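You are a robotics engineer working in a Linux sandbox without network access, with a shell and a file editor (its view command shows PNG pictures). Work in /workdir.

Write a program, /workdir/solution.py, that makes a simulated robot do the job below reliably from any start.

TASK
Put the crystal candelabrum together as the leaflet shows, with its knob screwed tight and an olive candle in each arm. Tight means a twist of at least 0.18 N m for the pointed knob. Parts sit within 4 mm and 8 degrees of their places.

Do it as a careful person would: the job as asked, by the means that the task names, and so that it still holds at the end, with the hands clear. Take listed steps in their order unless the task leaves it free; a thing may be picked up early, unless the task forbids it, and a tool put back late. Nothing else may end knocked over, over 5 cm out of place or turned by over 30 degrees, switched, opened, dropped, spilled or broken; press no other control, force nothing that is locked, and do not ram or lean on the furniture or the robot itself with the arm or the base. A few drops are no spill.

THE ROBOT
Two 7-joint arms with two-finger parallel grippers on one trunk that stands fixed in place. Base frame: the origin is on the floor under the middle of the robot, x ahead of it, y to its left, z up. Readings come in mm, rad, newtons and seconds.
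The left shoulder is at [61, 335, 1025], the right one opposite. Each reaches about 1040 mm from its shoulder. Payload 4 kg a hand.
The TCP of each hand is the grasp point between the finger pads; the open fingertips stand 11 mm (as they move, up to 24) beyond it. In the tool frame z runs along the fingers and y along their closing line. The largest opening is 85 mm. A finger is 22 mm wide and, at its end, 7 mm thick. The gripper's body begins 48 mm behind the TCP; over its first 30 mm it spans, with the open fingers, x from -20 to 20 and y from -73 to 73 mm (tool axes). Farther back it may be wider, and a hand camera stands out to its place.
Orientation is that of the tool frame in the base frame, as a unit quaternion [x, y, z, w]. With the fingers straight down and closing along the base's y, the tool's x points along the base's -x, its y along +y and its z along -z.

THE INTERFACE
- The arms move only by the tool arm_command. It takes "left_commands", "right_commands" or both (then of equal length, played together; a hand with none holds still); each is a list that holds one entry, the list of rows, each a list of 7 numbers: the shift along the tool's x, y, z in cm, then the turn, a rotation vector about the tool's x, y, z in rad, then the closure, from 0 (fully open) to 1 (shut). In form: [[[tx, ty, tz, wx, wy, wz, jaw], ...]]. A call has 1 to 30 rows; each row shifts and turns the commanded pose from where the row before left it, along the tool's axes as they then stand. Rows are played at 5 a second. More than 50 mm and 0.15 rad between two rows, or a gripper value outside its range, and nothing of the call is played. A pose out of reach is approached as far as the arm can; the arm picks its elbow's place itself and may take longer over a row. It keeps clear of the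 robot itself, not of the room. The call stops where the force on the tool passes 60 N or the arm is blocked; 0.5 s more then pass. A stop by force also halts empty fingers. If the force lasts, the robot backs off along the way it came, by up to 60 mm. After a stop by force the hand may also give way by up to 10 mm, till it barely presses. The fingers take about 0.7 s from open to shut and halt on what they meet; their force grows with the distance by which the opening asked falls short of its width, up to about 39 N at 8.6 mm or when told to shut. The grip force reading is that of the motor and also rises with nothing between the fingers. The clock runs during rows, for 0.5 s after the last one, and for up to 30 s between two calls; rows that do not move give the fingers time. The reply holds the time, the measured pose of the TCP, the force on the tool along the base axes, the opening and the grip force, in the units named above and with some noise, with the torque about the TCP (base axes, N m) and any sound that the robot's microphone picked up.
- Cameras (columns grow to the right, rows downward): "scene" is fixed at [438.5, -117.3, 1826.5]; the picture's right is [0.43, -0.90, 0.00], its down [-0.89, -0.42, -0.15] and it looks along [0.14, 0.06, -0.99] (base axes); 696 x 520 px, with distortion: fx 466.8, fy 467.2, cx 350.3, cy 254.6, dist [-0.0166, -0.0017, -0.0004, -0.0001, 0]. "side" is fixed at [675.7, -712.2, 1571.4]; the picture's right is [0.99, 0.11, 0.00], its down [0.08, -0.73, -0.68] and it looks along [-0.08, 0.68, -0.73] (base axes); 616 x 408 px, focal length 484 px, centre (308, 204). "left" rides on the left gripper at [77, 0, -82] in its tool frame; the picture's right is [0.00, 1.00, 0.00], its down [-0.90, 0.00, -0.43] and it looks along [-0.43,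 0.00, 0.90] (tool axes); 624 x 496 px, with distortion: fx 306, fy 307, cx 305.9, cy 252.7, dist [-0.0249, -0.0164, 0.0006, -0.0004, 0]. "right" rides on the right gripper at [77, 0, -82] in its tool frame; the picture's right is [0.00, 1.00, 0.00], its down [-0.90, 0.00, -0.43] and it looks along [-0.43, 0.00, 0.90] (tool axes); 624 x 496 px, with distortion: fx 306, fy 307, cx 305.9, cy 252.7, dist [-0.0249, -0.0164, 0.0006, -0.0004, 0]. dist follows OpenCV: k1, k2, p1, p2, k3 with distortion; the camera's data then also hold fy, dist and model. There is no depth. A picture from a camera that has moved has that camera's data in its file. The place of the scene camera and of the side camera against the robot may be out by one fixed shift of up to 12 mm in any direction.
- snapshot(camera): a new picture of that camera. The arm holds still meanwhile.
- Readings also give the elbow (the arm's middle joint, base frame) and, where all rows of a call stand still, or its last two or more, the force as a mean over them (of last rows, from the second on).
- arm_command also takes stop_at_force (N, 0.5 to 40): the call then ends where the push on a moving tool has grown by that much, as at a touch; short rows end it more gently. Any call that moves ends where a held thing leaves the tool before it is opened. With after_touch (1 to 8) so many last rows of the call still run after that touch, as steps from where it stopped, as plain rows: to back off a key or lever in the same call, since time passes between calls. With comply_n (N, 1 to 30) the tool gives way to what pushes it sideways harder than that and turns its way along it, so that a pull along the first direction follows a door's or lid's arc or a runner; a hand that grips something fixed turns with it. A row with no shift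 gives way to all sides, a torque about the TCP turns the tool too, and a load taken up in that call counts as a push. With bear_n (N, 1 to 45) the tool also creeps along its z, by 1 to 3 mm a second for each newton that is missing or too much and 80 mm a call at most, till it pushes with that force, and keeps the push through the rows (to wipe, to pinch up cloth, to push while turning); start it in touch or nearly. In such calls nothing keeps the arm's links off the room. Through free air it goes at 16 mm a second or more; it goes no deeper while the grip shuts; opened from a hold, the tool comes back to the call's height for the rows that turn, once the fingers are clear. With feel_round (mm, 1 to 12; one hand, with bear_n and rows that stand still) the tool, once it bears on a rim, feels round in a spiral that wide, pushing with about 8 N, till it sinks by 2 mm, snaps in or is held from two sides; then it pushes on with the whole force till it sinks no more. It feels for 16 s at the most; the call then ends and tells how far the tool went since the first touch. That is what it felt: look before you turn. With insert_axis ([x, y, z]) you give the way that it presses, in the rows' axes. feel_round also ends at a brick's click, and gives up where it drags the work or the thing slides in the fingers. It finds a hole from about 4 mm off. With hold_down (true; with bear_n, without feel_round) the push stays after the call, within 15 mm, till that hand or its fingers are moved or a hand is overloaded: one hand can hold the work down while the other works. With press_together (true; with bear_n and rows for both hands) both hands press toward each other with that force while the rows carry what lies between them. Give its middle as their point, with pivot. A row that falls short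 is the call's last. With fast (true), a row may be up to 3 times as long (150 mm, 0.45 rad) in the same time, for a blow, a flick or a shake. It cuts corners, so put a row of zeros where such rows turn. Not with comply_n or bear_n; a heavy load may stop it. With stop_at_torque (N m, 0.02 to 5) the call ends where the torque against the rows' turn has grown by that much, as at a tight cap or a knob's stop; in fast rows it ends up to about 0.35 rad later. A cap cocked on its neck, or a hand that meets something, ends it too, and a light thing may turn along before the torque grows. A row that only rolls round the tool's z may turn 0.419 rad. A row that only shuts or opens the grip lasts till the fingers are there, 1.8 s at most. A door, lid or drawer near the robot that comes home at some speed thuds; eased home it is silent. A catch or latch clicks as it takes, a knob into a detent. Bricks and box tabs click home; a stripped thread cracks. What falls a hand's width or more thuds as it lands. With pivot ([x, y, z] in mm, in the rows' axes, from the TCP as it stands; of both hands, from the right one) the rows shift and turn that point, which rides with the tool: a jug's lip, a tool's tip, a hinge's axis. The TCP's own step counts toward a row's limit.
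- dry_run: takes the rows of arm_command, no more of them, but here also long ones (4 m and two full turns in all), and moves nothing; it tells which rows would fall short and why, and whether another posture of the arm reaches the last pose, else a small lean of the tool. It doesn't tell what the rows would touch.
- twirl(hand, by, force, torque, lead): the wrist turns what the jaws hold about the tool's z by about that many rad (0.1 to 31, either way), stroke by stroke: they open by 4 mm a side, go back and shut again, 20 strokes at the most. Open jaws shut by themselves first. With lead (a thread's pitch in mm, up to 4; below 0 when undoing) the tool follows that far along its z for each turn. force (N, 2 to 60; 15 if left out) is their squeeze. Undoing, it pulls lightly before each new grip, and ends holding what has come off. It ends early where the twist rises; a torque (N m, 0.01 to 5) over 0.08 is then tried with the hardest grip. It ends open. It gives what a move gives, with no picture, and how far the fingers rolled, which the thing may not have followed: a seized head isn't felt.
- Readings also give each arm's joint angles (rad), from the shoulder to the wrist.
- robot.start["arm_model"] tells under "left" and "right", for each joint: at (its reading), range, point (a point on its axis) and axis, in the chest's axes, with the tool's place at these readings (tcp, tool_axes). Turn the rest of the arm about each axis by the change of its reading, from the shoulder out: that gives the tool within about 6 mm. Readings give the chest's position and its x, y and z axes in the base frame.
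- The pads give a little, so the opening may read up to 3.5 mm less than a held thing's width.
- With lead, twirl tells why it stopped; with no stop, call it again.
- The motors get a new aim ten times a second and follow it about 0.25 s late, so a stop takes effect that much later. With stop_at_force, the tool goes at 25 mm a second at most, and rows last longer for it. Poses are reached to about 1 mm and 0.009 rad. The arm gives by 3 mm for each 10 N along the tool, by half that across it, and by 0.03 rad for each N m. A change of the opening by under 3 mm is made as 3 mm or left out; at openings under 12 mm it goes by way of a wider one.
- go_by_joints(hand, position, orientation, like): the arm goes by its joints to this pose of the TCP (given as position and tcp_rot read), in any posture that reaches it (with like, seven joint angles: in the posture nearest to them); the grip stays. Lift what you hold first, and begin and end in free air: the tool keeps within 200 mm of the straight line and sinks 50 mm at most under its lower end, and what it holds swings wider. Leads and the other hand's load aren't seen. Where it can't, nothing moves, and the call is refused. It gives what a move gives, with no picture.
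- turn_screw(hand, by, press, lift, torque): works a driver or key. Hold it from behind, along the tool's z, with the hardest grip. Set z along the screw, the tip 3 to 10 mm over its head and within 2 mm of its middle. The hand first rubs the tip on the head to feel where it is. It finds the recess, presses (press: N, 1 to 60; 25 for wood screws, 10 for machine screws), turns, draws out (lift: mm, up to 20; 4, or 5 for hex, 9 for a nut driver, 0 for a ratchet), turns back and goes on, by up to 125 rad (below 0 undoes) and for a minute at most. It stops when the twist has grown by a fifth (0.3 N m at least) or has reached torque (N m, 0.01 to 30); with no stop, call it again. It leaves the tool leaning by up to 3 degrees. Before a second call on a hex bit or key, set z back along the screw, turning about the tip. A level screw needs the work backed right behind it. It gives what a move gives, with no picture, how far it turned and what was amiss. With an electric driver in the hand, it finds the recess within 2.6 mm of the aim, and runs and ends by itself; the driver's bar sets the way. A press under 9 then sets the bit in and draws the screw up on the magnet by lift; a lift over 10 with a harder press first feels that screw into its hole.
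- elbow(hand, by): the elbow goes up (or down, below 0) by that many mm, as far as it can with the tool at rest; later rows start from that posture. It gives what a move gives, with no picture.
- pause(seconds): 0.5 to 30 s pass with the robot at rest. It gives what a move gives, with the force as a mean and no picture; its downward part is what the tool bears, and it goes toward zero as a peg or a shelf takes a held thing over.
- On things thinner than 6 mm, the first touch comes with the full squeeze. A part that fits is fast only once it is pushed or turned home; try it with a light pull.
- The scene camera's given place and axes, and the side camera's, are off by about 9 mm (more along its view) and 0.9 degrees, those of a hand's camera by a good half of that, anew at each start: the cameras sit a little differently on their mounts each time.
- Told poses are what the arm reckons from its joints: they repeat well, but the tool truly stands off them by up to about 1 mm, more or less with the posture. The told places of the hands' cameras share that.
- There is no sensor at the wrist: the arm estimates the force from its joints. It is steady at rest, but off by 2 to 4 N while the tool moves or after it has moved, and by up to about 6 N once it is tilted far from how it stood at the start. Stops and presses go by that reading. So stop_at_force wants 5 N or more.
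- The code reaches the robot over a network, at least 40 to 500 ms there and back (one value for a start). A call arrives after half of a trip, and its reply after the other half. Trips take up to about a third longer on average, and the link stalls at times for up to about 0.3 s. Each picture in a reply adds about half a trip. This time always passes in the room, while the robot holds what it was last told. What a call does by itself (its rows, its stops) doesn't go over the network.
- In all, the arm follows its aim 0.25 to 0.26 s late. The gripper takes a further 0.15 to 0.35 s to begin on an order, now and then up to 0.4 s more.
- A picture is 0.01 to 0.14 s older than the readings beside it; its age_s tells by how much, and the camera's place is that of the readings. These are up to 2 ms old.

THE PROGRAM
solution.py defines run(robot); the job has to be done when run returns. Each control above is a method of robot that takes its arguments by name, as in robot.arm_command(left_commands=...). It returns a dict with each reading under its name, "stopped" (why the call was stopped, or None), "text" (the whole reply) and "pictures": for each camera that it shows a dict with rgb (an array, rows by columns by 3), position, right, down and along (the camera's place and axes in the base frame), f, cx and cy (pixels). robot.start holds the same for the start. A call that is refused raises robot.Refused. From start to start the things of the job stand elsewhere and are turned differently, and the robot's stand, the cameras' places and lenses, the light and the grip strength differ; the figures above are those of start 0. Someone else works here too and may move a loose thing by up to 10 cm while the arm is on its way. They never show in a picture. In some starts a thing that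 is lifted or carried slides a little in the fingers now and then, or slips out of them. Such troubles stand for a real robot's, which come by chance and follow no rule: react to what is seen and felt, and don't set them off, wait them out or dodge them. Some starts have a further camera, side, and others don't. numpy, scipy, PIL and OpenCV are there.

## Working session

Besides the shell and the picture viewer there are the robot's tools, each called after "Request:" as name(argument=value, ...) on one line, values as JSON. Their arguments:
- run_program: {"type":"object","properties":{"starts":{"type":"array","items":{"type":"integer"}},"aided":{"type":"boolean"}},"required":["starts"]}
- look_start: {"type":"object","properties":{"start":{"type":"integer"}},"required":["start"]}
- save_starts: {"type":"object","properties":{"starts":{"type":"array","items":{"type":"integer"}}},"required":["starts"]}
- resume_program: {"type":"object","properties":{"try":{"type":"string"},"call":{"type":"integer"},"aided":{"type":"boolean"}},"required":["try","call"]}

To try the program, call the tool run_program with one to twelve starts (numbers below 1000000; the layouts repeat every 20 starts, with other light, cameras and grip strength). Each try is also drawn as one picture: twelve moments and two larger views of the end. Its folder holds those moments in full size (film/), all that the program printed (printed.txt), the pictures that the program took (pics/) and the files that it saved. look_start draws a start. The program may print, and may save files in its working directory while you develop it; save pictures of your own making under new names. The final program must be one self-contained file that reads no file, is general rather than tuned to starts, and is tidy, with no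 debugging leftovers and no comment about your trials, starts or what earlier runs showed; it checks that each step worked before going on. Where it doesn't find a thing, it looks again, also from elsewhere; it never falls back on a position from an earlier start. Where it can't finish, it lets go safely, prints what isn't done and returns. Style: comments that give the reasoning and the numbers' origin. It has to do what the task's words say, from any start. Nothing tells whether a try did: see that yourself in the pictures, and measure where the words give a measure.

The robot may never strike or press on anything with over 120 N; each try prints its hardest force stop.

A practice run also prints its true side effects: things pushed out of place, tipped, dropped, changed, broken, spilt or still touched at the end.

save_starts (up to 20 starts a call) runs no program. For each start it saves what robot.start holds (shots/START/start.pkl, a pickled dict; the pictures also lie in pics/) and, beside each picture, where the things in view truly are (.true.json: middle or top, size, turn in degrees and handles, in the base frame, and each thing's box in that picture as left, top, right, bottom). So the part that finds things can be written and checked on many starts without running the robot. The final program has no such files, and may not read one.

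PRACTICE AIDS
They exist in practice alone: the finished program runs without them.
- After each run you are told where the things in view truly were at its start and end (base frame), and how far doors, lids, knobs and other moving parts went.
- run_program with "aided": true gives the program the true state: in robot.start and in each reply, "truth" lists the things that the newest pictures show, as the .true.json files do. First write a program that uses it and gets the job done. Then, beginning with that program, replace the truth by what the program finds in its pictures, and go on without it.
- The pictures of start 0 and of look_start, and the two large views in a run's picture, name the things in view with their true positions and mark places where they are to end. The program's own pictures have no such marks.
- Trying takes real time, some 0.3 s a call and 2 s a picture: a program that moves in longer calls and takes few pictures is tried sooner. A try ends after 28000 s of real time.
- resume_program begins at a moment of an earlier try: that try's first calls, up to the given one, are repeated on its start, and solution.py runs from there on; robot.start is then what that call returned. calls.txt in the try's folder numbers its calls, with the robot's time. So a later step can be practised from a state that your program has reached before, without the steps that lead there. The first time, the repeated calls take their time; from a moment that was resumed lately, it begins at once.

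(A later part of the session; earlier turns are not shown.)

```bash
cd /workdir; cut -c1-200 runs/015_start33/log.txt | sed -n '1,400p' | grep -v "^ *[0-9]* *[0-9]*   \(took\|shows True\)" | head -170
```

```text
  22    46 stock 2.8s base [605.8 -10.  744.8] -0.04 off [-0.7 -0.4  0. ] mat [ 525.8 -365. ] [865.8 345. ] missing {}
  22    46       candle [ 560. -231.  804.]  s1.09; candle [ 625. -231.  804.]  s0.99; candle [ 560. -311.  804.]  s0.96; candle [ 625. -311.  804.]  s0.96; arm [566. 254. 786.]  s0.92; arm [690. 254.
  23    46 PLAN 0.3s large bead left from [671. 125. 770.] [202.8  40.   -0. ] to [606. -10. 781.] [202.5  40.   -0. ]
  25    53   pre d [-0.6 -0.2  0. ] [-0.  0.  0.] s1.46 j7 -44
  31    63   part d [-0.1 -0.1 -0.1] [ 0.  -0.3  0.1] s0.70 j7 -54
  31    63   guide d [-0.2  0.7  0. ] [605.6  -9.3 744.8] yaw -0.0 s0.86
  32    65   aim [ -0.2   0.1 126.5]
  34    73   lower True [ 0.3 -0.4  0.6] F [ 0.3 -0.1  0.8]
  39    76 PLAN 0.2s hub left from [575. 126. 756.] [179.9  25.    0. ] to [606.  -9. 833.] [180.  25.   0.]
  41    80   pre d [-0.5 -0.1  0. ] [-0.1  0.   0. ] s1.19 j7 -12
  47    90   part d [-0.7 -0.  -0.1] [-0.1 -0.1  0.1] s0.74 j7 -27
  47    90   guide d [-0.2  0.1  0. ] [605.4  -9.2 744.8] yaw -0.0 s0.97
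  50    94   aim [-0.1 -0.6 73.8]
  51    99   lower True [ 0.  -0.8  0. ] F [ 1.9 -0.5 -1. ]
  57   107 PLAN 0.3s small bead right from [ 660. -136.  763.] [-111.8   10.     0. ] to [605.  -9. 855.] [-112.5   10.     0. ]
  59   111   pre d [ 0.1 -0.5  0. ] [-0.2  0.   0. ] s1.27 j7 38
  65   120   part d [0.1 0.1 0.4] [-0.  -0.1  0.2] s0.60 j7 26
  65   120   guide d [ 0.5 -1.7  0. ] [605.9 -10.9 744.8] yaw -0.0 s0.92
  68   124   aim [-0.  -0.1 52.4]
  69   128   lower True [-0.5 -0.5  1.1] F [1.2 0.3 2.9]
  74   132 PLAN 0.4s knob right from [ 575. -135.  757.] [-139.3    0.     0. ] to [606. -11. 897.] [-135.    0.    0.]
  76   135   pre d [ 0.  -1.6  0. ] [0.4 0.  0. ] s1.09 j7 4
  82   144   part d [-0.2  0.   1.4] [-0.  -0.1  0. ] s0.49 j7 6
  82   144   guide d [-0.5  0.1  0. ] [605.4 -10.8 744.8] yaw -0.0 s0.88
  85   148   aim [ 0.1 -0.5 10.1]
  86   151   lower True [-0.8 -0.5  1.7] F [-0.7  1.2  0.2]
  87   213    ! twirl None ['fingers rolled: 15.708', 'strokes: 6']
  88   285    ! twirl None ['fingers rolled: 15.882', 'strokes: 6']
  89   335    ! twirl the twist at the wrist rose to the torque asked for ['fingers rolled: 6.51', 'strokes: 5']
  89   335   tight [604.3 -10.7 917.1]
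  94   338 PLAN 0.2s arm right from [566. 254. 786.] [-180.9   25.    -3. ] to [627.  -9. 835.] [-90.  25.   0.]
  96   342   pre d [-0.7 -1.1  0. ] [-89.5   2.7   0. ] s1.06 j7 -61
 102   354   part d [-0.1  0.3  0.6] [-0.   0.1  0.5] s0.65 j7 68
 102   354   guide d [-0.4 -2.3  0. ] [605.  -11.5 832.8] yaw -0.1 s0.71
 105   358   aim [ 0.5 -0.2 23.7]
 106   361   lower True [ 1.3 -0.3  0.1] F [ 2.8 -0.6 -0.4]
 112   368 PLAN 0.1s arm left from [690. 254. 786.] [179.2  15.   -2.8] to [605. -33. 835.] [179.9  15.    0. ]
 114   371   pre d [-0.5 -0.5  0. ] [-90.1   2.7   0. ] s1.06 j7 -9
 120   383   part d [0.4 0.6 1.1] [-0.4  0.3  0.3] s0.57 j7 -41
 120   383   guide d [0.6 2.2 0. ] [605.6  -9.2 832.8] yaw -0.2 s0.63
 123   388   aim [-0.3 -0.4 22.8]
 124   391   lower True [1.3 0.3 0.5] F [ 2.2 -0.9  3. ]
 129   394 PLAN 0.1s arm left from [628. 254. 786.] [180.    5.   -2.7] to [606.  12. 835.] [-0.2  5.   0. ]
 131   399   pre d [-0.3 -0.4  0. ] [-89.6   2.7   0. ] s1.12 j7 -10
 135   406    ! arm_command stopped in row 5 (left hand): the held thing left the tool; the commanded pose is now the measured one []
 135   406 MISHAP <run_path>.Mishap: stopped in row 5 (left hand): the held thing left the tool; the commanded pose is now the measured one
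 155   434 stock 6.0s base [605.8 -10.  744.8] -0.04 off [-0.7 -0.4  0. ] mat [ 525.8 -365. ] [865.8 345. ] missing {'ring': 1}
 155   434       candle [ 625. -311.  804.]  s1.22; candle [ 625. -231.  804.]  s1.13; candle [ 560. -231.  804.]  s0.95; candle [ 559. -311.  804.]  s0.93; arm [752. 254. 786.]  s0.90; arm [628. 254.
 157   446 PLAN 0.1s arm left from [628. 254. 786.] [180.    5.   -2.7] to [606.  12. 835.] [-0.2  5.   0. ]
 159   449   pre d [-0.6 -0.3  0. ] [-89.4   2.7   0. ] s1.09 j7 -11
 166   464   part d [-0.2 -0.4  1.1] [ 0.   0.1 -0.3] s0.71 j7 144
 166   464   guide d [ 0.4 -0.7  0. ] [605.9  -9.9 832.8] yaw -0.2 s0.67
 169   468   aim [ 1.  -0.3 21.8]
 170   471   lower True [ 0.4 -0.5  0.5] F [1.7 0.3 0.6]
 175   475 PLAN 0.1s arm left from [752. 254. 786.] [179.5  10.   -2.7] to [584. -10. 835.] [89.8 10.   0. ]
 177   481   pre d [-1.1 -0.3  0. ] [-89.5   2.7  -0. ] s1.04 j7 -8
 183   494   part d [ 0.2 -1.3 -0.8] [-0.3 -0.2 -0.7] s0.59 j7 52
 183   494   guide d [0.5 0.2 0. ] [606.4  -9.7 832.8] yaw -0.0 s0.59
 186   498   aim [ 1.2 -0.1 21.6]
 187   499   lower True [ 1.6  0.8 19.2] F [ 0.9  0.5 -1.4]
 188   507    ! arm_command None ['the left tool went since the first touch: [-7.8, 3.7, -5.6]']
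 188   507   feel [510.6  -6.7 924.3] [-0.5 -2.   8.1]
 189   508   lower True [1.8 0.  2.6] F [ 3.6 -0.5 -0.3]
 190   510   lower False [ 1.7  0.2 -0.3] F [3.9 1.1 6.7]
 196   518 PLAN 0.5s ring right from [ 792. -317.  750.] [-137.3   15.     0. ] to [693. -12. 879.] [-135.4   13.6   -1.5]
 198   522   pre d [-0.6  0.4  0. ] [-1.  0.  0.] s1.02 j7 51
 204   533   part d [ 0.2 -0.2 -0.4] [ 0.  -0.1  0. ] s0.43 j7 24
 204   533   guide d [ 1.5 -0.4  0. ] [692.9 -11.9 833.2] yaw -0.1 s0.59
 205   534   aim [ 0.2 -0.  28.9]
 206   538   lower False [ 1.   0.3 -1.7] F [0.6 0.2 4.2]
 207   539   lower True [ 1.4  0.5 -2.1] F [0.2 0.6 1.2]
 212   543 PLAN 0.4s ring right from [ 711. -221.  750.] [-134.2   10.    -0. ] to [606.  78. 879.] [-135.     8.6    1.4]
 214   546   pre d [-1.1 -0.7  0. ] [-3.  0.  0.] s0.93 j7 45
 220   558   part d [0.5 0.5 1.5] [ 0.1  0.4 -0.4] s0.50 j7 10
 220   558   guide d [ 0.  -1.2  0. ] [606.4  75.3 833.2] yaw 89.8 s0.67
 223   562   aim [ 0.8  0.  28.7]
 224   565   lower True [ 0.9 -0.1  0.7] F [-0.1  0.3  1.7]
 229   569 PLAN 0.3s ring right from [ 792. -221.  750.] [-165.   15.    0.] to [605. -97. 879.] [-165.8   15.5   -2. ]
 231   574   pre d [-0.8  0.5  0. ] [-0.4  0.   0. ] s0.93 j7 13
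 237   584   part d [0.6 0.2 2.3] [ 0.   0.9 -0.3] s0.62 j7 -3
 237   584   guide d [0. 0. 0.] [605.2 -95.7 833.2] yaw -90.2 s0.00
 238   586   aim [ 0.   0.2 29.4]
 239   589   lower True [ 1.6 -0.2  1.6] F [ 0.6 -3.1  2.4]
 243   592 MISHAP <run_path>.Mishap: no loose ring is to be seen
 261   622 stock 1.8s base [605.8 -10.  744.8] -0.04 off [-0.7 -0.4  0. ] mat [ 525.8 -365. ] [865.8 345. ] missing {}
 261   622       candle [ 561. -230.  804.]  s0.92; candle [ 561. -310.  804.]  s0.83; ring [ 711. -315.  750.]  s0.99; candle [ 549. -371.  753.] LYING s0.58; candle [ 625. -231.  804.]  s0.57
 263   629 PLAN 0.4s ring right from [ 711. -315.  750.] [-104.7   10.     0. ] to [518. -10. 879.] [-104.7   10.5    2. ]
 265   633   pre d [-1.4 -1.5  0. ] [0.9 0.  0. ] s1.26 j7 88
 271   644   part d [0.1 0.6 1.7] [-0.1  0.1 -0.5] s0.60 j7 50
 271   644   guide d [-2.8 -4.9  0. ] [517.2 -14.7 833.2] yaw 180.0 s0.61
 274   648   aim [-0.5 -0.4 28.3]
 275   650   lower True [-0.5 -0.8 24.3] F [ 0.6  1.2 -1.1]
 276   667    ! arm_command None ['the right tool went since the first touch: [-0.9, 0.8, -5.5]']
 276   667   feel [512.6 -15.  915.9] [ 2.6 -0.5  6.4]
 277   668   lower True [ 0.4 -2.  13.6] F [ 7.1 -1.4 -0.4]
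 278   670   lower True [ 0.2 -1.8 12.7] F [ 4.4 -1.  -0.1]
 280   672   part d [ 0.2 -0.4 -1.2] [ 0.1 -0.   0.6] s0.24 j7 52
 280   672   guide d [2.  3.4 0. ] [519.1 -11.2 833.2] yaw 180.0 s0.60
 283   676   aim [ 0.6 -0.1 29.3]
 284   678   lower True [ 0.7  0.2 14.2] F [-1.3 -0.5  1. ]
 285   680   lower True [ 1.2 -0.1 13.1] F [-2.  -0.5  1.4]
 286   691    ! arm_command stopped in row 2 (right hand): it sank and bears again, or is held from two sides; the commanded pose is now the measured one ['the right tool went since the first touch: [
 286   691   feel [515.2 -17.5 908.6] [0.  1.6 1. ]
 287   692   lower True [0.7 4.6 4.5] F [ 1.6  2.2 -2.6]
 288   694   lower True [0.7 4.3 2.3] F [2.4 1.2 1.3]
 293   697 PLAN 0.6s candle right from [ 561. -230.  804.] [-120.    21.1    0. ] to [695. -12. 882.] [-135.6   18.6   -1.5]
 295   700   pre d [-0.2 -0.6  0. ] [-0.  -0.3  0.5] s0.90 j7 81
 301   711   part d [-1.  -1.2  4.6] [ 0.   0.4 -0.6] s0.37 j7 29
 301   711   guide d [0.3 0.5 0. ] [693.2 -11.4 833.2] yaw -0.1 s0.72
 303   712   guide d [-0.1 -0.5  0. ] [693.1 -11.9 833.2] yaw -0.1 s0.70
 305   715   aim [ 0.6  0.2 25.9]
 306   718   lower True [1.  0.5 4.5] F [2.5 0.4 0.8]
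 307   720   lower False [2.1 0.5 3. ] F [2.4 1.5 9. ]
 310   725 MISHAP <run_path>.Mishap: the right hand fell short of its aim
 325   751 MISHAP <run_path>.Mishap: the left hand fell short of its aim
 325   751 end
```

```bash
cd /workdir; cut -c1-200 runs/015_start34/log.txt | grep -v "^ *[0-9]* *[0-9]*   \(took\|shows True\)" | head -170; cat runs/015_start32/printed.txt | tail -30
```

```text
  22    51 stock 2.8s base [605.2 -10.1 744.9] 0.01 off [ 0.3 -0.7 -0.1] mat [ 525.2 -365.1] [865.2 344.9] missing {}
  22    51       candle [ 560. -231.  804.]  s1.09; candle [ 625. -231.  804.]  s1.06; candle [ 625. -310.  804.]  s0.97; candle [ 560. -311.  804.]  s0.96; arm [565. 254. 786.]  s0.87; arm [689. 254.
  23    51 PLAN 0.3s large bead left from [670. 125. 770.] [201.8  40.   -0. ] to [605. -10. 781.] [202.5  40.   -0. ]
  25    59   pre d [-0.7 -0.2  0. ] [-0.1  0.   0. ] s1.39 j7 -60
  31    70   part d [ 0.1 -0.  -0.4] [-0.  -0.4  0.1] s0.67 j7 -67
  31    70   guide d [-0.4  0.2  0. ] [604.8  -9.9 744.9] yaw 0.0 s0.80
  34    75   aim [ -0.4  -0.4 126. ]
  36    84   lower True [-0.8 -0.6  0.3] F [0.2 2.5 1.9]
  41    88 PLAN 0.2s hub left from [575. 126. 757.] [180.  25.   0.] to [605. -10. 833.] [180.  25.   0.]
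  43    92   pre d [ 6.  -2.9  0. ] [-0.  0.  0.] s0.01 j7 -34
  43    92 MISHAP <run_path>.Mishap: the hub is not where it was
  61   123 stock 6.2s base [605.2 -10.1 744.9] 0.01 off [ 0.3 -0.7 -0.1] mat [ 525.2 -365.1] [865.2 344.9] missing {}
  61   123       candle [ 625. -311.  804.]  s1.25; candle [ 560. -311.  804.]  s1.15; candle [ 625. -230.  804.]  s1.14; candle [ 560. -230.  804.]  s1.01; arm [689. 254. 786.]  s0.90; arm [751. 254.
  63   135 PLAN 0.1s hub left from [642. 186. 757.] [278.4  20.    0. ] to [605. -10. 833.] [180.  20.   0.]
  65   142   pre d [-0.  -0.5  0. ] [8.5 0.  0. ] s1.18 j7 -111
  71   155   part d [-0.3 -0.1  0.1] [ 0.  -0.7  0. ] s0.63 j7 -39
  71   155   guide d [0.2 0.1 0. ] [605.   -9.8 744.9] yaw 0.0 s0.97
  74   160   aim [-0.4 -0.3 74.6]
  75   166   lower True [-0.5 -0.2  0.7] F [ 0.7  2.1 -0.1]
  81   174 PLAN 0.3s small bead right from [ 660. -135.  763.] [-106.6   10.     0. ] to [605. -10. 855.] [-112.5   10.     0. ]
  83   179   pre d [-0.2 -0.7  0. ] [-4.4  0.   0. ] s1.04 j7 48
  89   190   part d [0.  0.  1.3] [ 0.1 -0.1  0.3] s0.48 j7 30
  89   190   guide d [ 0.  -1.3  0. ] [605.  -11.1 744.9] yaw 0.0 s0.94
  91   193   aim [-0.3  0.1 52.7]
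  92   198   lower True [0.4 1.1 1.2] F [ 0.1 -0.7  1.6]
  97   202 PLAN 0.4s knob right from [ 574. -134.  757.] [-130.7    0.     0. ] to [605. -11. 897.] [-135.    0.    0.]
  99   206   pre d [ 0.4 -2.1  0. ] [-0.4  0.   0. ] s1.13 j7 16
 105   217   part d [-0.4 -0.3  0.7] [-0.   0.1 -0.1] s0.53 j7 8
 105   217   guide d [0.3 0.5 0. ] [605.3 -10.6 744.9] yaw 0.0 s0.89
 108   222   aim [-0.4  0.5 10.4]
 109   224   lower True [-0.2  0.5  6.7] F [-1.3 -0.5  2.8]
 110   228    ! arm_command stopped in row 2 (right hand): it sank and bears again, or is held from two sides; the commanded pose is now the measured one ['the right tool went since the first touch: [
 110   228   feel [604.5 -11.6 924.2] [-0.2  0.3  1.7]
 111   291    ! twirl None ['fingers rolled: 15.708', 'strokes: 6']
 112   350    ! twirl None ['fingers rolled: 12.741', 'strokes: 5']
 113   414    ! twirl the twist at the wrist rose to the torque asked for ['fingers rolled: 9.652', 'strokes: 6']
 114   426    ! twirl the twist at the wrist rose to the torque asked for ['fingers rolled: 0.017', 'strokes: 2']
 115   438    ! twirl the twist at the wrist rose to the torque asked for ['fingers rolled: 0.017', 'strokes: 2']
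 115   438   tight [604.9 -10.9 921.1]
 120   442 PLAN 0.2s arm right from [565. 254. 786.] [-181.1   25.    -3. ] to [626. -10. 836.] [-90.  25.   0.]
 122   446   pre d [-0.8 -1.9  0. ] [-89.    2.7  -0. ] s1.12 j7 -61
 128   460   part d [ 0.   0.4 -0.8] [-0.3 -0.   0.4] s0.44 j7 68
 128   460   guide d [-0.1 -2.1  0. ] [604.9 -11.9 832.9] yaw -90.0 s0.69
 131   465   aim [ 0.4 -0.4 23.3]
 132   467   lower True [ 0.7  0.4 19.9] F [2.7 1.  0.8]
 133   472    ! arm_command stopped in row 2 (right hand): it sank and bears again, or is held from two sides; the commanded pose is now the measured one ['the right tool went since the first touch: [
 133   472   feel [697.4 -15.9 924.4] [2.2 0.  1.6]
 134   473   lower True [ 0.5  0.5 18.5] F [0.4 0.6 0.4]
 136   476   part d [-0.2  0.7 -0.7] [-0.3  0.2  0.5] s0.43 j7 68
 136   476   guide d [-0.2  0.4  0. ] [604.7 -11.5 832.9] yaw -90.2 s0.68
 139   480   aim [ 0.5  0.1 22.2]
 140   482   lower True [ 0.8  0.6 18.7] F [1.4 0.5 0.7]
 141   504    ! arm_command None ['the right tool went since the first touch: [0.2, -0.3, -80.3]']
 141   504   feel [692.1 -15.3 849.8] [-0.1  1.   0. ]
 145   508   shows False [4.2 2.2 0. ] s-0.00
 145   508 MISHAP <run_path>.Mishap: the arm does not show in its place
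 163   542 stock 5.8s base [605.2 -10.1 744.9] 0.01 off [ 0.3 -0.7 -0.1] mat [ 525.2 -365.1] [865.2 344.9] missing {}
 163   542       candle [ 561. -230.  804.]  s0.96; candle [ 626. -230.  804.]  s0.73; candle [ 559. -311.  804.]  s0.71; ring [ 793. -220.  750.]  s1.07; ring [ 792. -316.  750.]  s1.05; ring [ 710. 
 164   542    dry left hand would fall short: row 5, 6 (row 5: joint 6 at its end (1 is at the shoulder); short by 117.0 mm and 0.716 rad;
 165   542    dry left hand would fall short: row 4, 5, 6 (row 4: joint 6 at its end (1 is at the shoulder); short by 40.0 mm and 0.035 ra
 167   554 PLAN 0.1s arm right from [627. 254. 786.] [-181.3   30.    -3.1] to [626. -12. 836.] [-90.2  30.    0. ]
 169   560   pre d [-0.5 -1.8  0. ] [-89.5   2.7   0. ] s1.14 j7 -57
 175   574   part d [-0.   0.8 -0.2] [-0.2 -0.   0.9] s0.64 j7 73
 175   574   guide d [-0.3 -0.2  0. ] [604.4 -11.7 832.9] yaw -89.8 s0.74
 176   576   aim [ 0.2 -0.1 22.9]
 177   580   lower True [ 1.5  0.  -0.1] F [ 2.3 -0.6  1.2]
 183   588 PLAN 0.1s arm left from [690. 254. 786.] [178.9  15.   -2.8] to [604. -33. 836.] [180.2  15.    0. ]
 185   591   pre d [-1.7 -0.4  0. ] [-89.6   2.7   0. ] s1.03 j7 -11
 191   604   part d [0.1 0.5 0.9] [-0.3 -0.   0.2] s0.58 j7 -43
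 191   604   guide d [-0.2  2.1  0. ] [604.2  -9.6 832.9] yaw -90.0 s0.59
 194   608   aim [-0.4 -0.3 23.3]
 195   612   lower True [ 0.7  0.  -0. ] F [0.6 1.5 2.8]
 200   616 PLAN 0.1s arm left from [753. 253. 786.] [171.8  10.   -2.7] to [604.  12. 836.] [-0. 10.  0.]
 202   621   pre d [-9.9  0.3  0. ] [-89.5   2.7   0. ] s1.06 j7 -1
 206   629    ! arm_command stopped in row 5 (left hand): the held thing left the tool; the commanded pose is now the measured one []
 206   629 MISHAP <run_path>.Mishap: stopped in row 5 (left hand): the held thing left the tool; the commanded pose is now the measured one
 210   635 MISHAP <run_path>.Mishap: the left hand fell short of its aim
 210   635 end
done: the candelabrum is together
```

```bash
cd /workdir; grep -n -i "twirl\|rolled\|twist" runs/011_start1/printed.txt runs/008_start0/printed.txt runs/009_start0/printed.txt | cut -c1-260 | head -30; sed -n '300,326p' runs/015_start33/calls.txt | cut -c1-260
```

```text
runs/011_start1/printed.txt:35:twirl [': 15.184', 'strokes: 6'] [605.3 -10.4 921. ] 241.9
runs/011_start1/printed.txt:36:twirl [': 12.741', 'strokes: 5'] [605.5 -10.4 919.9] 301.8
runs/011_start1/printed.txt:37:twirl [': 10.28', 'strokes: 6', 'stopped: the twist at the wrist rose to the torque asked for'] [605.  -10.7 919.9] 368.2
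runs/008_start0/printed.txt:17:fingers rolled: 14.486
runs/008_start0/printed.txt:21:fingers rolled: 15.708
runs/008_start0/printed.txt:25:fingers rolled: 8.098
runs/008_start0/printed.txt:27:stopped: the twist at the wrist rose to the torque asked for the twist at the wrist rose to the torque asked for [605.  -10.5 917.4] 39.2 339.9
runs/008_start0/printed.txt:50:fingers rolled: 8.098
runs/008_start0/printed.txt:52:stopped: the twist at the wrist rose to the torque asked for
300 711.0 s arm_command
301 711.1 s snapshot
302 712.5 s arm_command
303 712.6 s snapshot
304 713.9 s arm_command
305 715.0 s arm_command
306 718.4 s arm_command
307 720.0 s arm_command
308 722.2 s arm_command
309 723.0 s arm_command
310 724.7 s arm_command
311 726.2 s arm_command
312 728.4 s arm_command
313 728.5 s snapshot
314 731.4 s arm_command
315 731.4 s snapshot
316 734.3 s arm_command
317 734.3 s snapshot
318 736.8 s arm_command
319 737.0 s snapshot
320 742.4 s arm_command
321 745.2 s arm_command
322 745.3 s snapshot
323 748.1 s arm_command
324 748.2 s snapshot
325 750.8 s arm_command
```

```bash
cd /workdir; cat my/t20.py my/t21.py my/data.py my/t13.py; ls /tmp/*.py 2>/dev/null
```

```text
from data import *
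D=dataset(); ims=[]
for i in range(26,32):
    vs=D['013_start%d'%i,'right']; row=[]
    for v in vs:
        if v.tag in('carry candle','touch candle'): 
            print(i,v.tag,tool_angles(v.tool),v.tool[:3,3]); row.append(label(show(v,[],s=2,box_=(235,150,385,460)),'%d %s'%(i,v.tag)))
    ims.append(vcat(row))
cv2.imwrite('/tmp/v.png',hcat(ims))
from dev import *
import re
# ring size: fit with several outer radii, pre-pick (height known) and in hand
R=[(run,r) for run in ('015_start32','015_start33') for r in records(run) if r['items'] and r['items'][0][0]=='ring' and r['tag'].strip() in('pre','sight','placed')]
V=[(r['tag'].strip(),view_of(r),r['items'][0][1]) for run,r in R]
def sh(ro,ri,h=10,hole=True): return Shape([lathe((16.6,0),(ro,h-.5),(ro,h),sides=12)],[circle(ri,h,12)] if hole else [])
for ro in (24,24.4,24.8,25.2):
    S=sh(ro,12,hole=False); out={}
    for tag,v,T in V:
        T2=refine([v],S,T,[2,2,0,0,0,3],pose(T[:3,3])); out.setdefault(tag,[]).append(edge_scores([v],S,T2)[0])
    print('ro',ro,{k:np.mean(x).round(3) for k,x in out.items()})
for ri in (11,11.4,11.8,12.2,12.6):
    S=sh(24.6,ri); out={}
    for tag,v,T in V:
        T2=refine([v],S,T,[2,2,0,0,0,3],pose(T[:3,3])); out.setdefault(tag,[]).append(edge_scores([v],S,T2)[0])
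    print('ri',ri,{k:np.mean(x).round(3) for k,x in out.items()})
from t8 import *
def views013(run,side):
    fs=pics(run,side)[1:]; H=FakeHand(side); k=side=='right'
    names=(('large','ring'),('arm','small'),('arm2','knob'),('hub','candle')); opens=((66.4,66.4),(42.3,52.3),(42.3,46),(76,36)); shut=((44.4,0),(20.8,30.4),(20.8,26.3),(58,12.8))
    tags=[('s1',85.1),('s2',85.1)]
    extra=len(fs)-14-2*k
    for j in range(4):
        tags+=[('pre '+names[j][k],opens[j][k])]*(1+(extra if j==3 else 0))+[('lift '+names[j][k],shut[j][k]),('carry '+names[j][k],shut[j][k])]
    if k: tags+=[('over candle',12.8),('touch candle',12.8)]
    vs=[]
    for f,(t,g) in zip(fs,tags):
        v=View(H,load(f),g); v.tag=t; v.file=f; vs.append(v)
    return H,vs
def dataset(force=False):
    P='/workdir/my/mounts.pkl'; M=pickle.load(open(P,'rb')) if os.path.exists(P) and not force else {}; D={}
    for run in ['012_start%d'%i for i in (23,24,25)]+['013_start%d'%i for i in range(26,32)]:
        for side in ('left','right'):
            if run[2]=='2':
                H,vs=survey(run,side); use=vs; lit=(1,2,3,5)
                for i,v in enumerate(vs): v.tag='v%d'%i
            else: H,vs=views013(run,side); use=[v for v in vs if v.tag[0] in 'sp' or v.tag.startswith('carry')]; lit=(0,1)
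            if (run,side) not in M:
                x,s=cal(H,use,lit,False); M[run,side]=H.mount,pose((605,-10,745))@step([*x[6:9],0,0,x[9]]); print(run,side,x[:10],round(s,2))
            H.mount,H.base=M[run,side]; H.calibrated=True
            for v in vs: v.__dict__.pop('free',None); v.run=run
            D[run,side]=vs
    pickle.dump(M,open(P,'wb')); return D
if __name__=='__main__': dataset(True)
from data import *
D=dataset()
def stock(vs,B,fallen):
    t=time.time(); mat=find_mat(vs,B); th,st=Search(vs,mat,B[2,3]).find({k:k.count for k in KINDS},[(BASE,B)],[],fallen)
    print(round(time.time()-t,1),mat.min(0),mat.max(0),len(th),len(st),'; '.join('%s %.2f%s'%(x.kind.name,x.score,' LY' if x.at[2,2]<.8 else '') for x in th))
for run in ('012_start23','012_start24','012_start25'):
    vs=[D[run,s][k] for s in ('left','right') for k in (1,2,3,4,5)]; B=vs[0].hand.base
    stock(vs,B,False); stock(vs,B,True)
vs=[]
for side,told,mount,B,L in pickle.load(open('runs/014_start38/views.pkl','rb')):
    H=FakeHand(side); H.told_mount=told; H.mount=mount; H.calibrated=True
    vs+=[View(H,load(f),g,T) for f,(T,g) in zip(pics('014_start38',side)[1:],L)]
stock(vs,B,False); stock(vs,B,True)
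```

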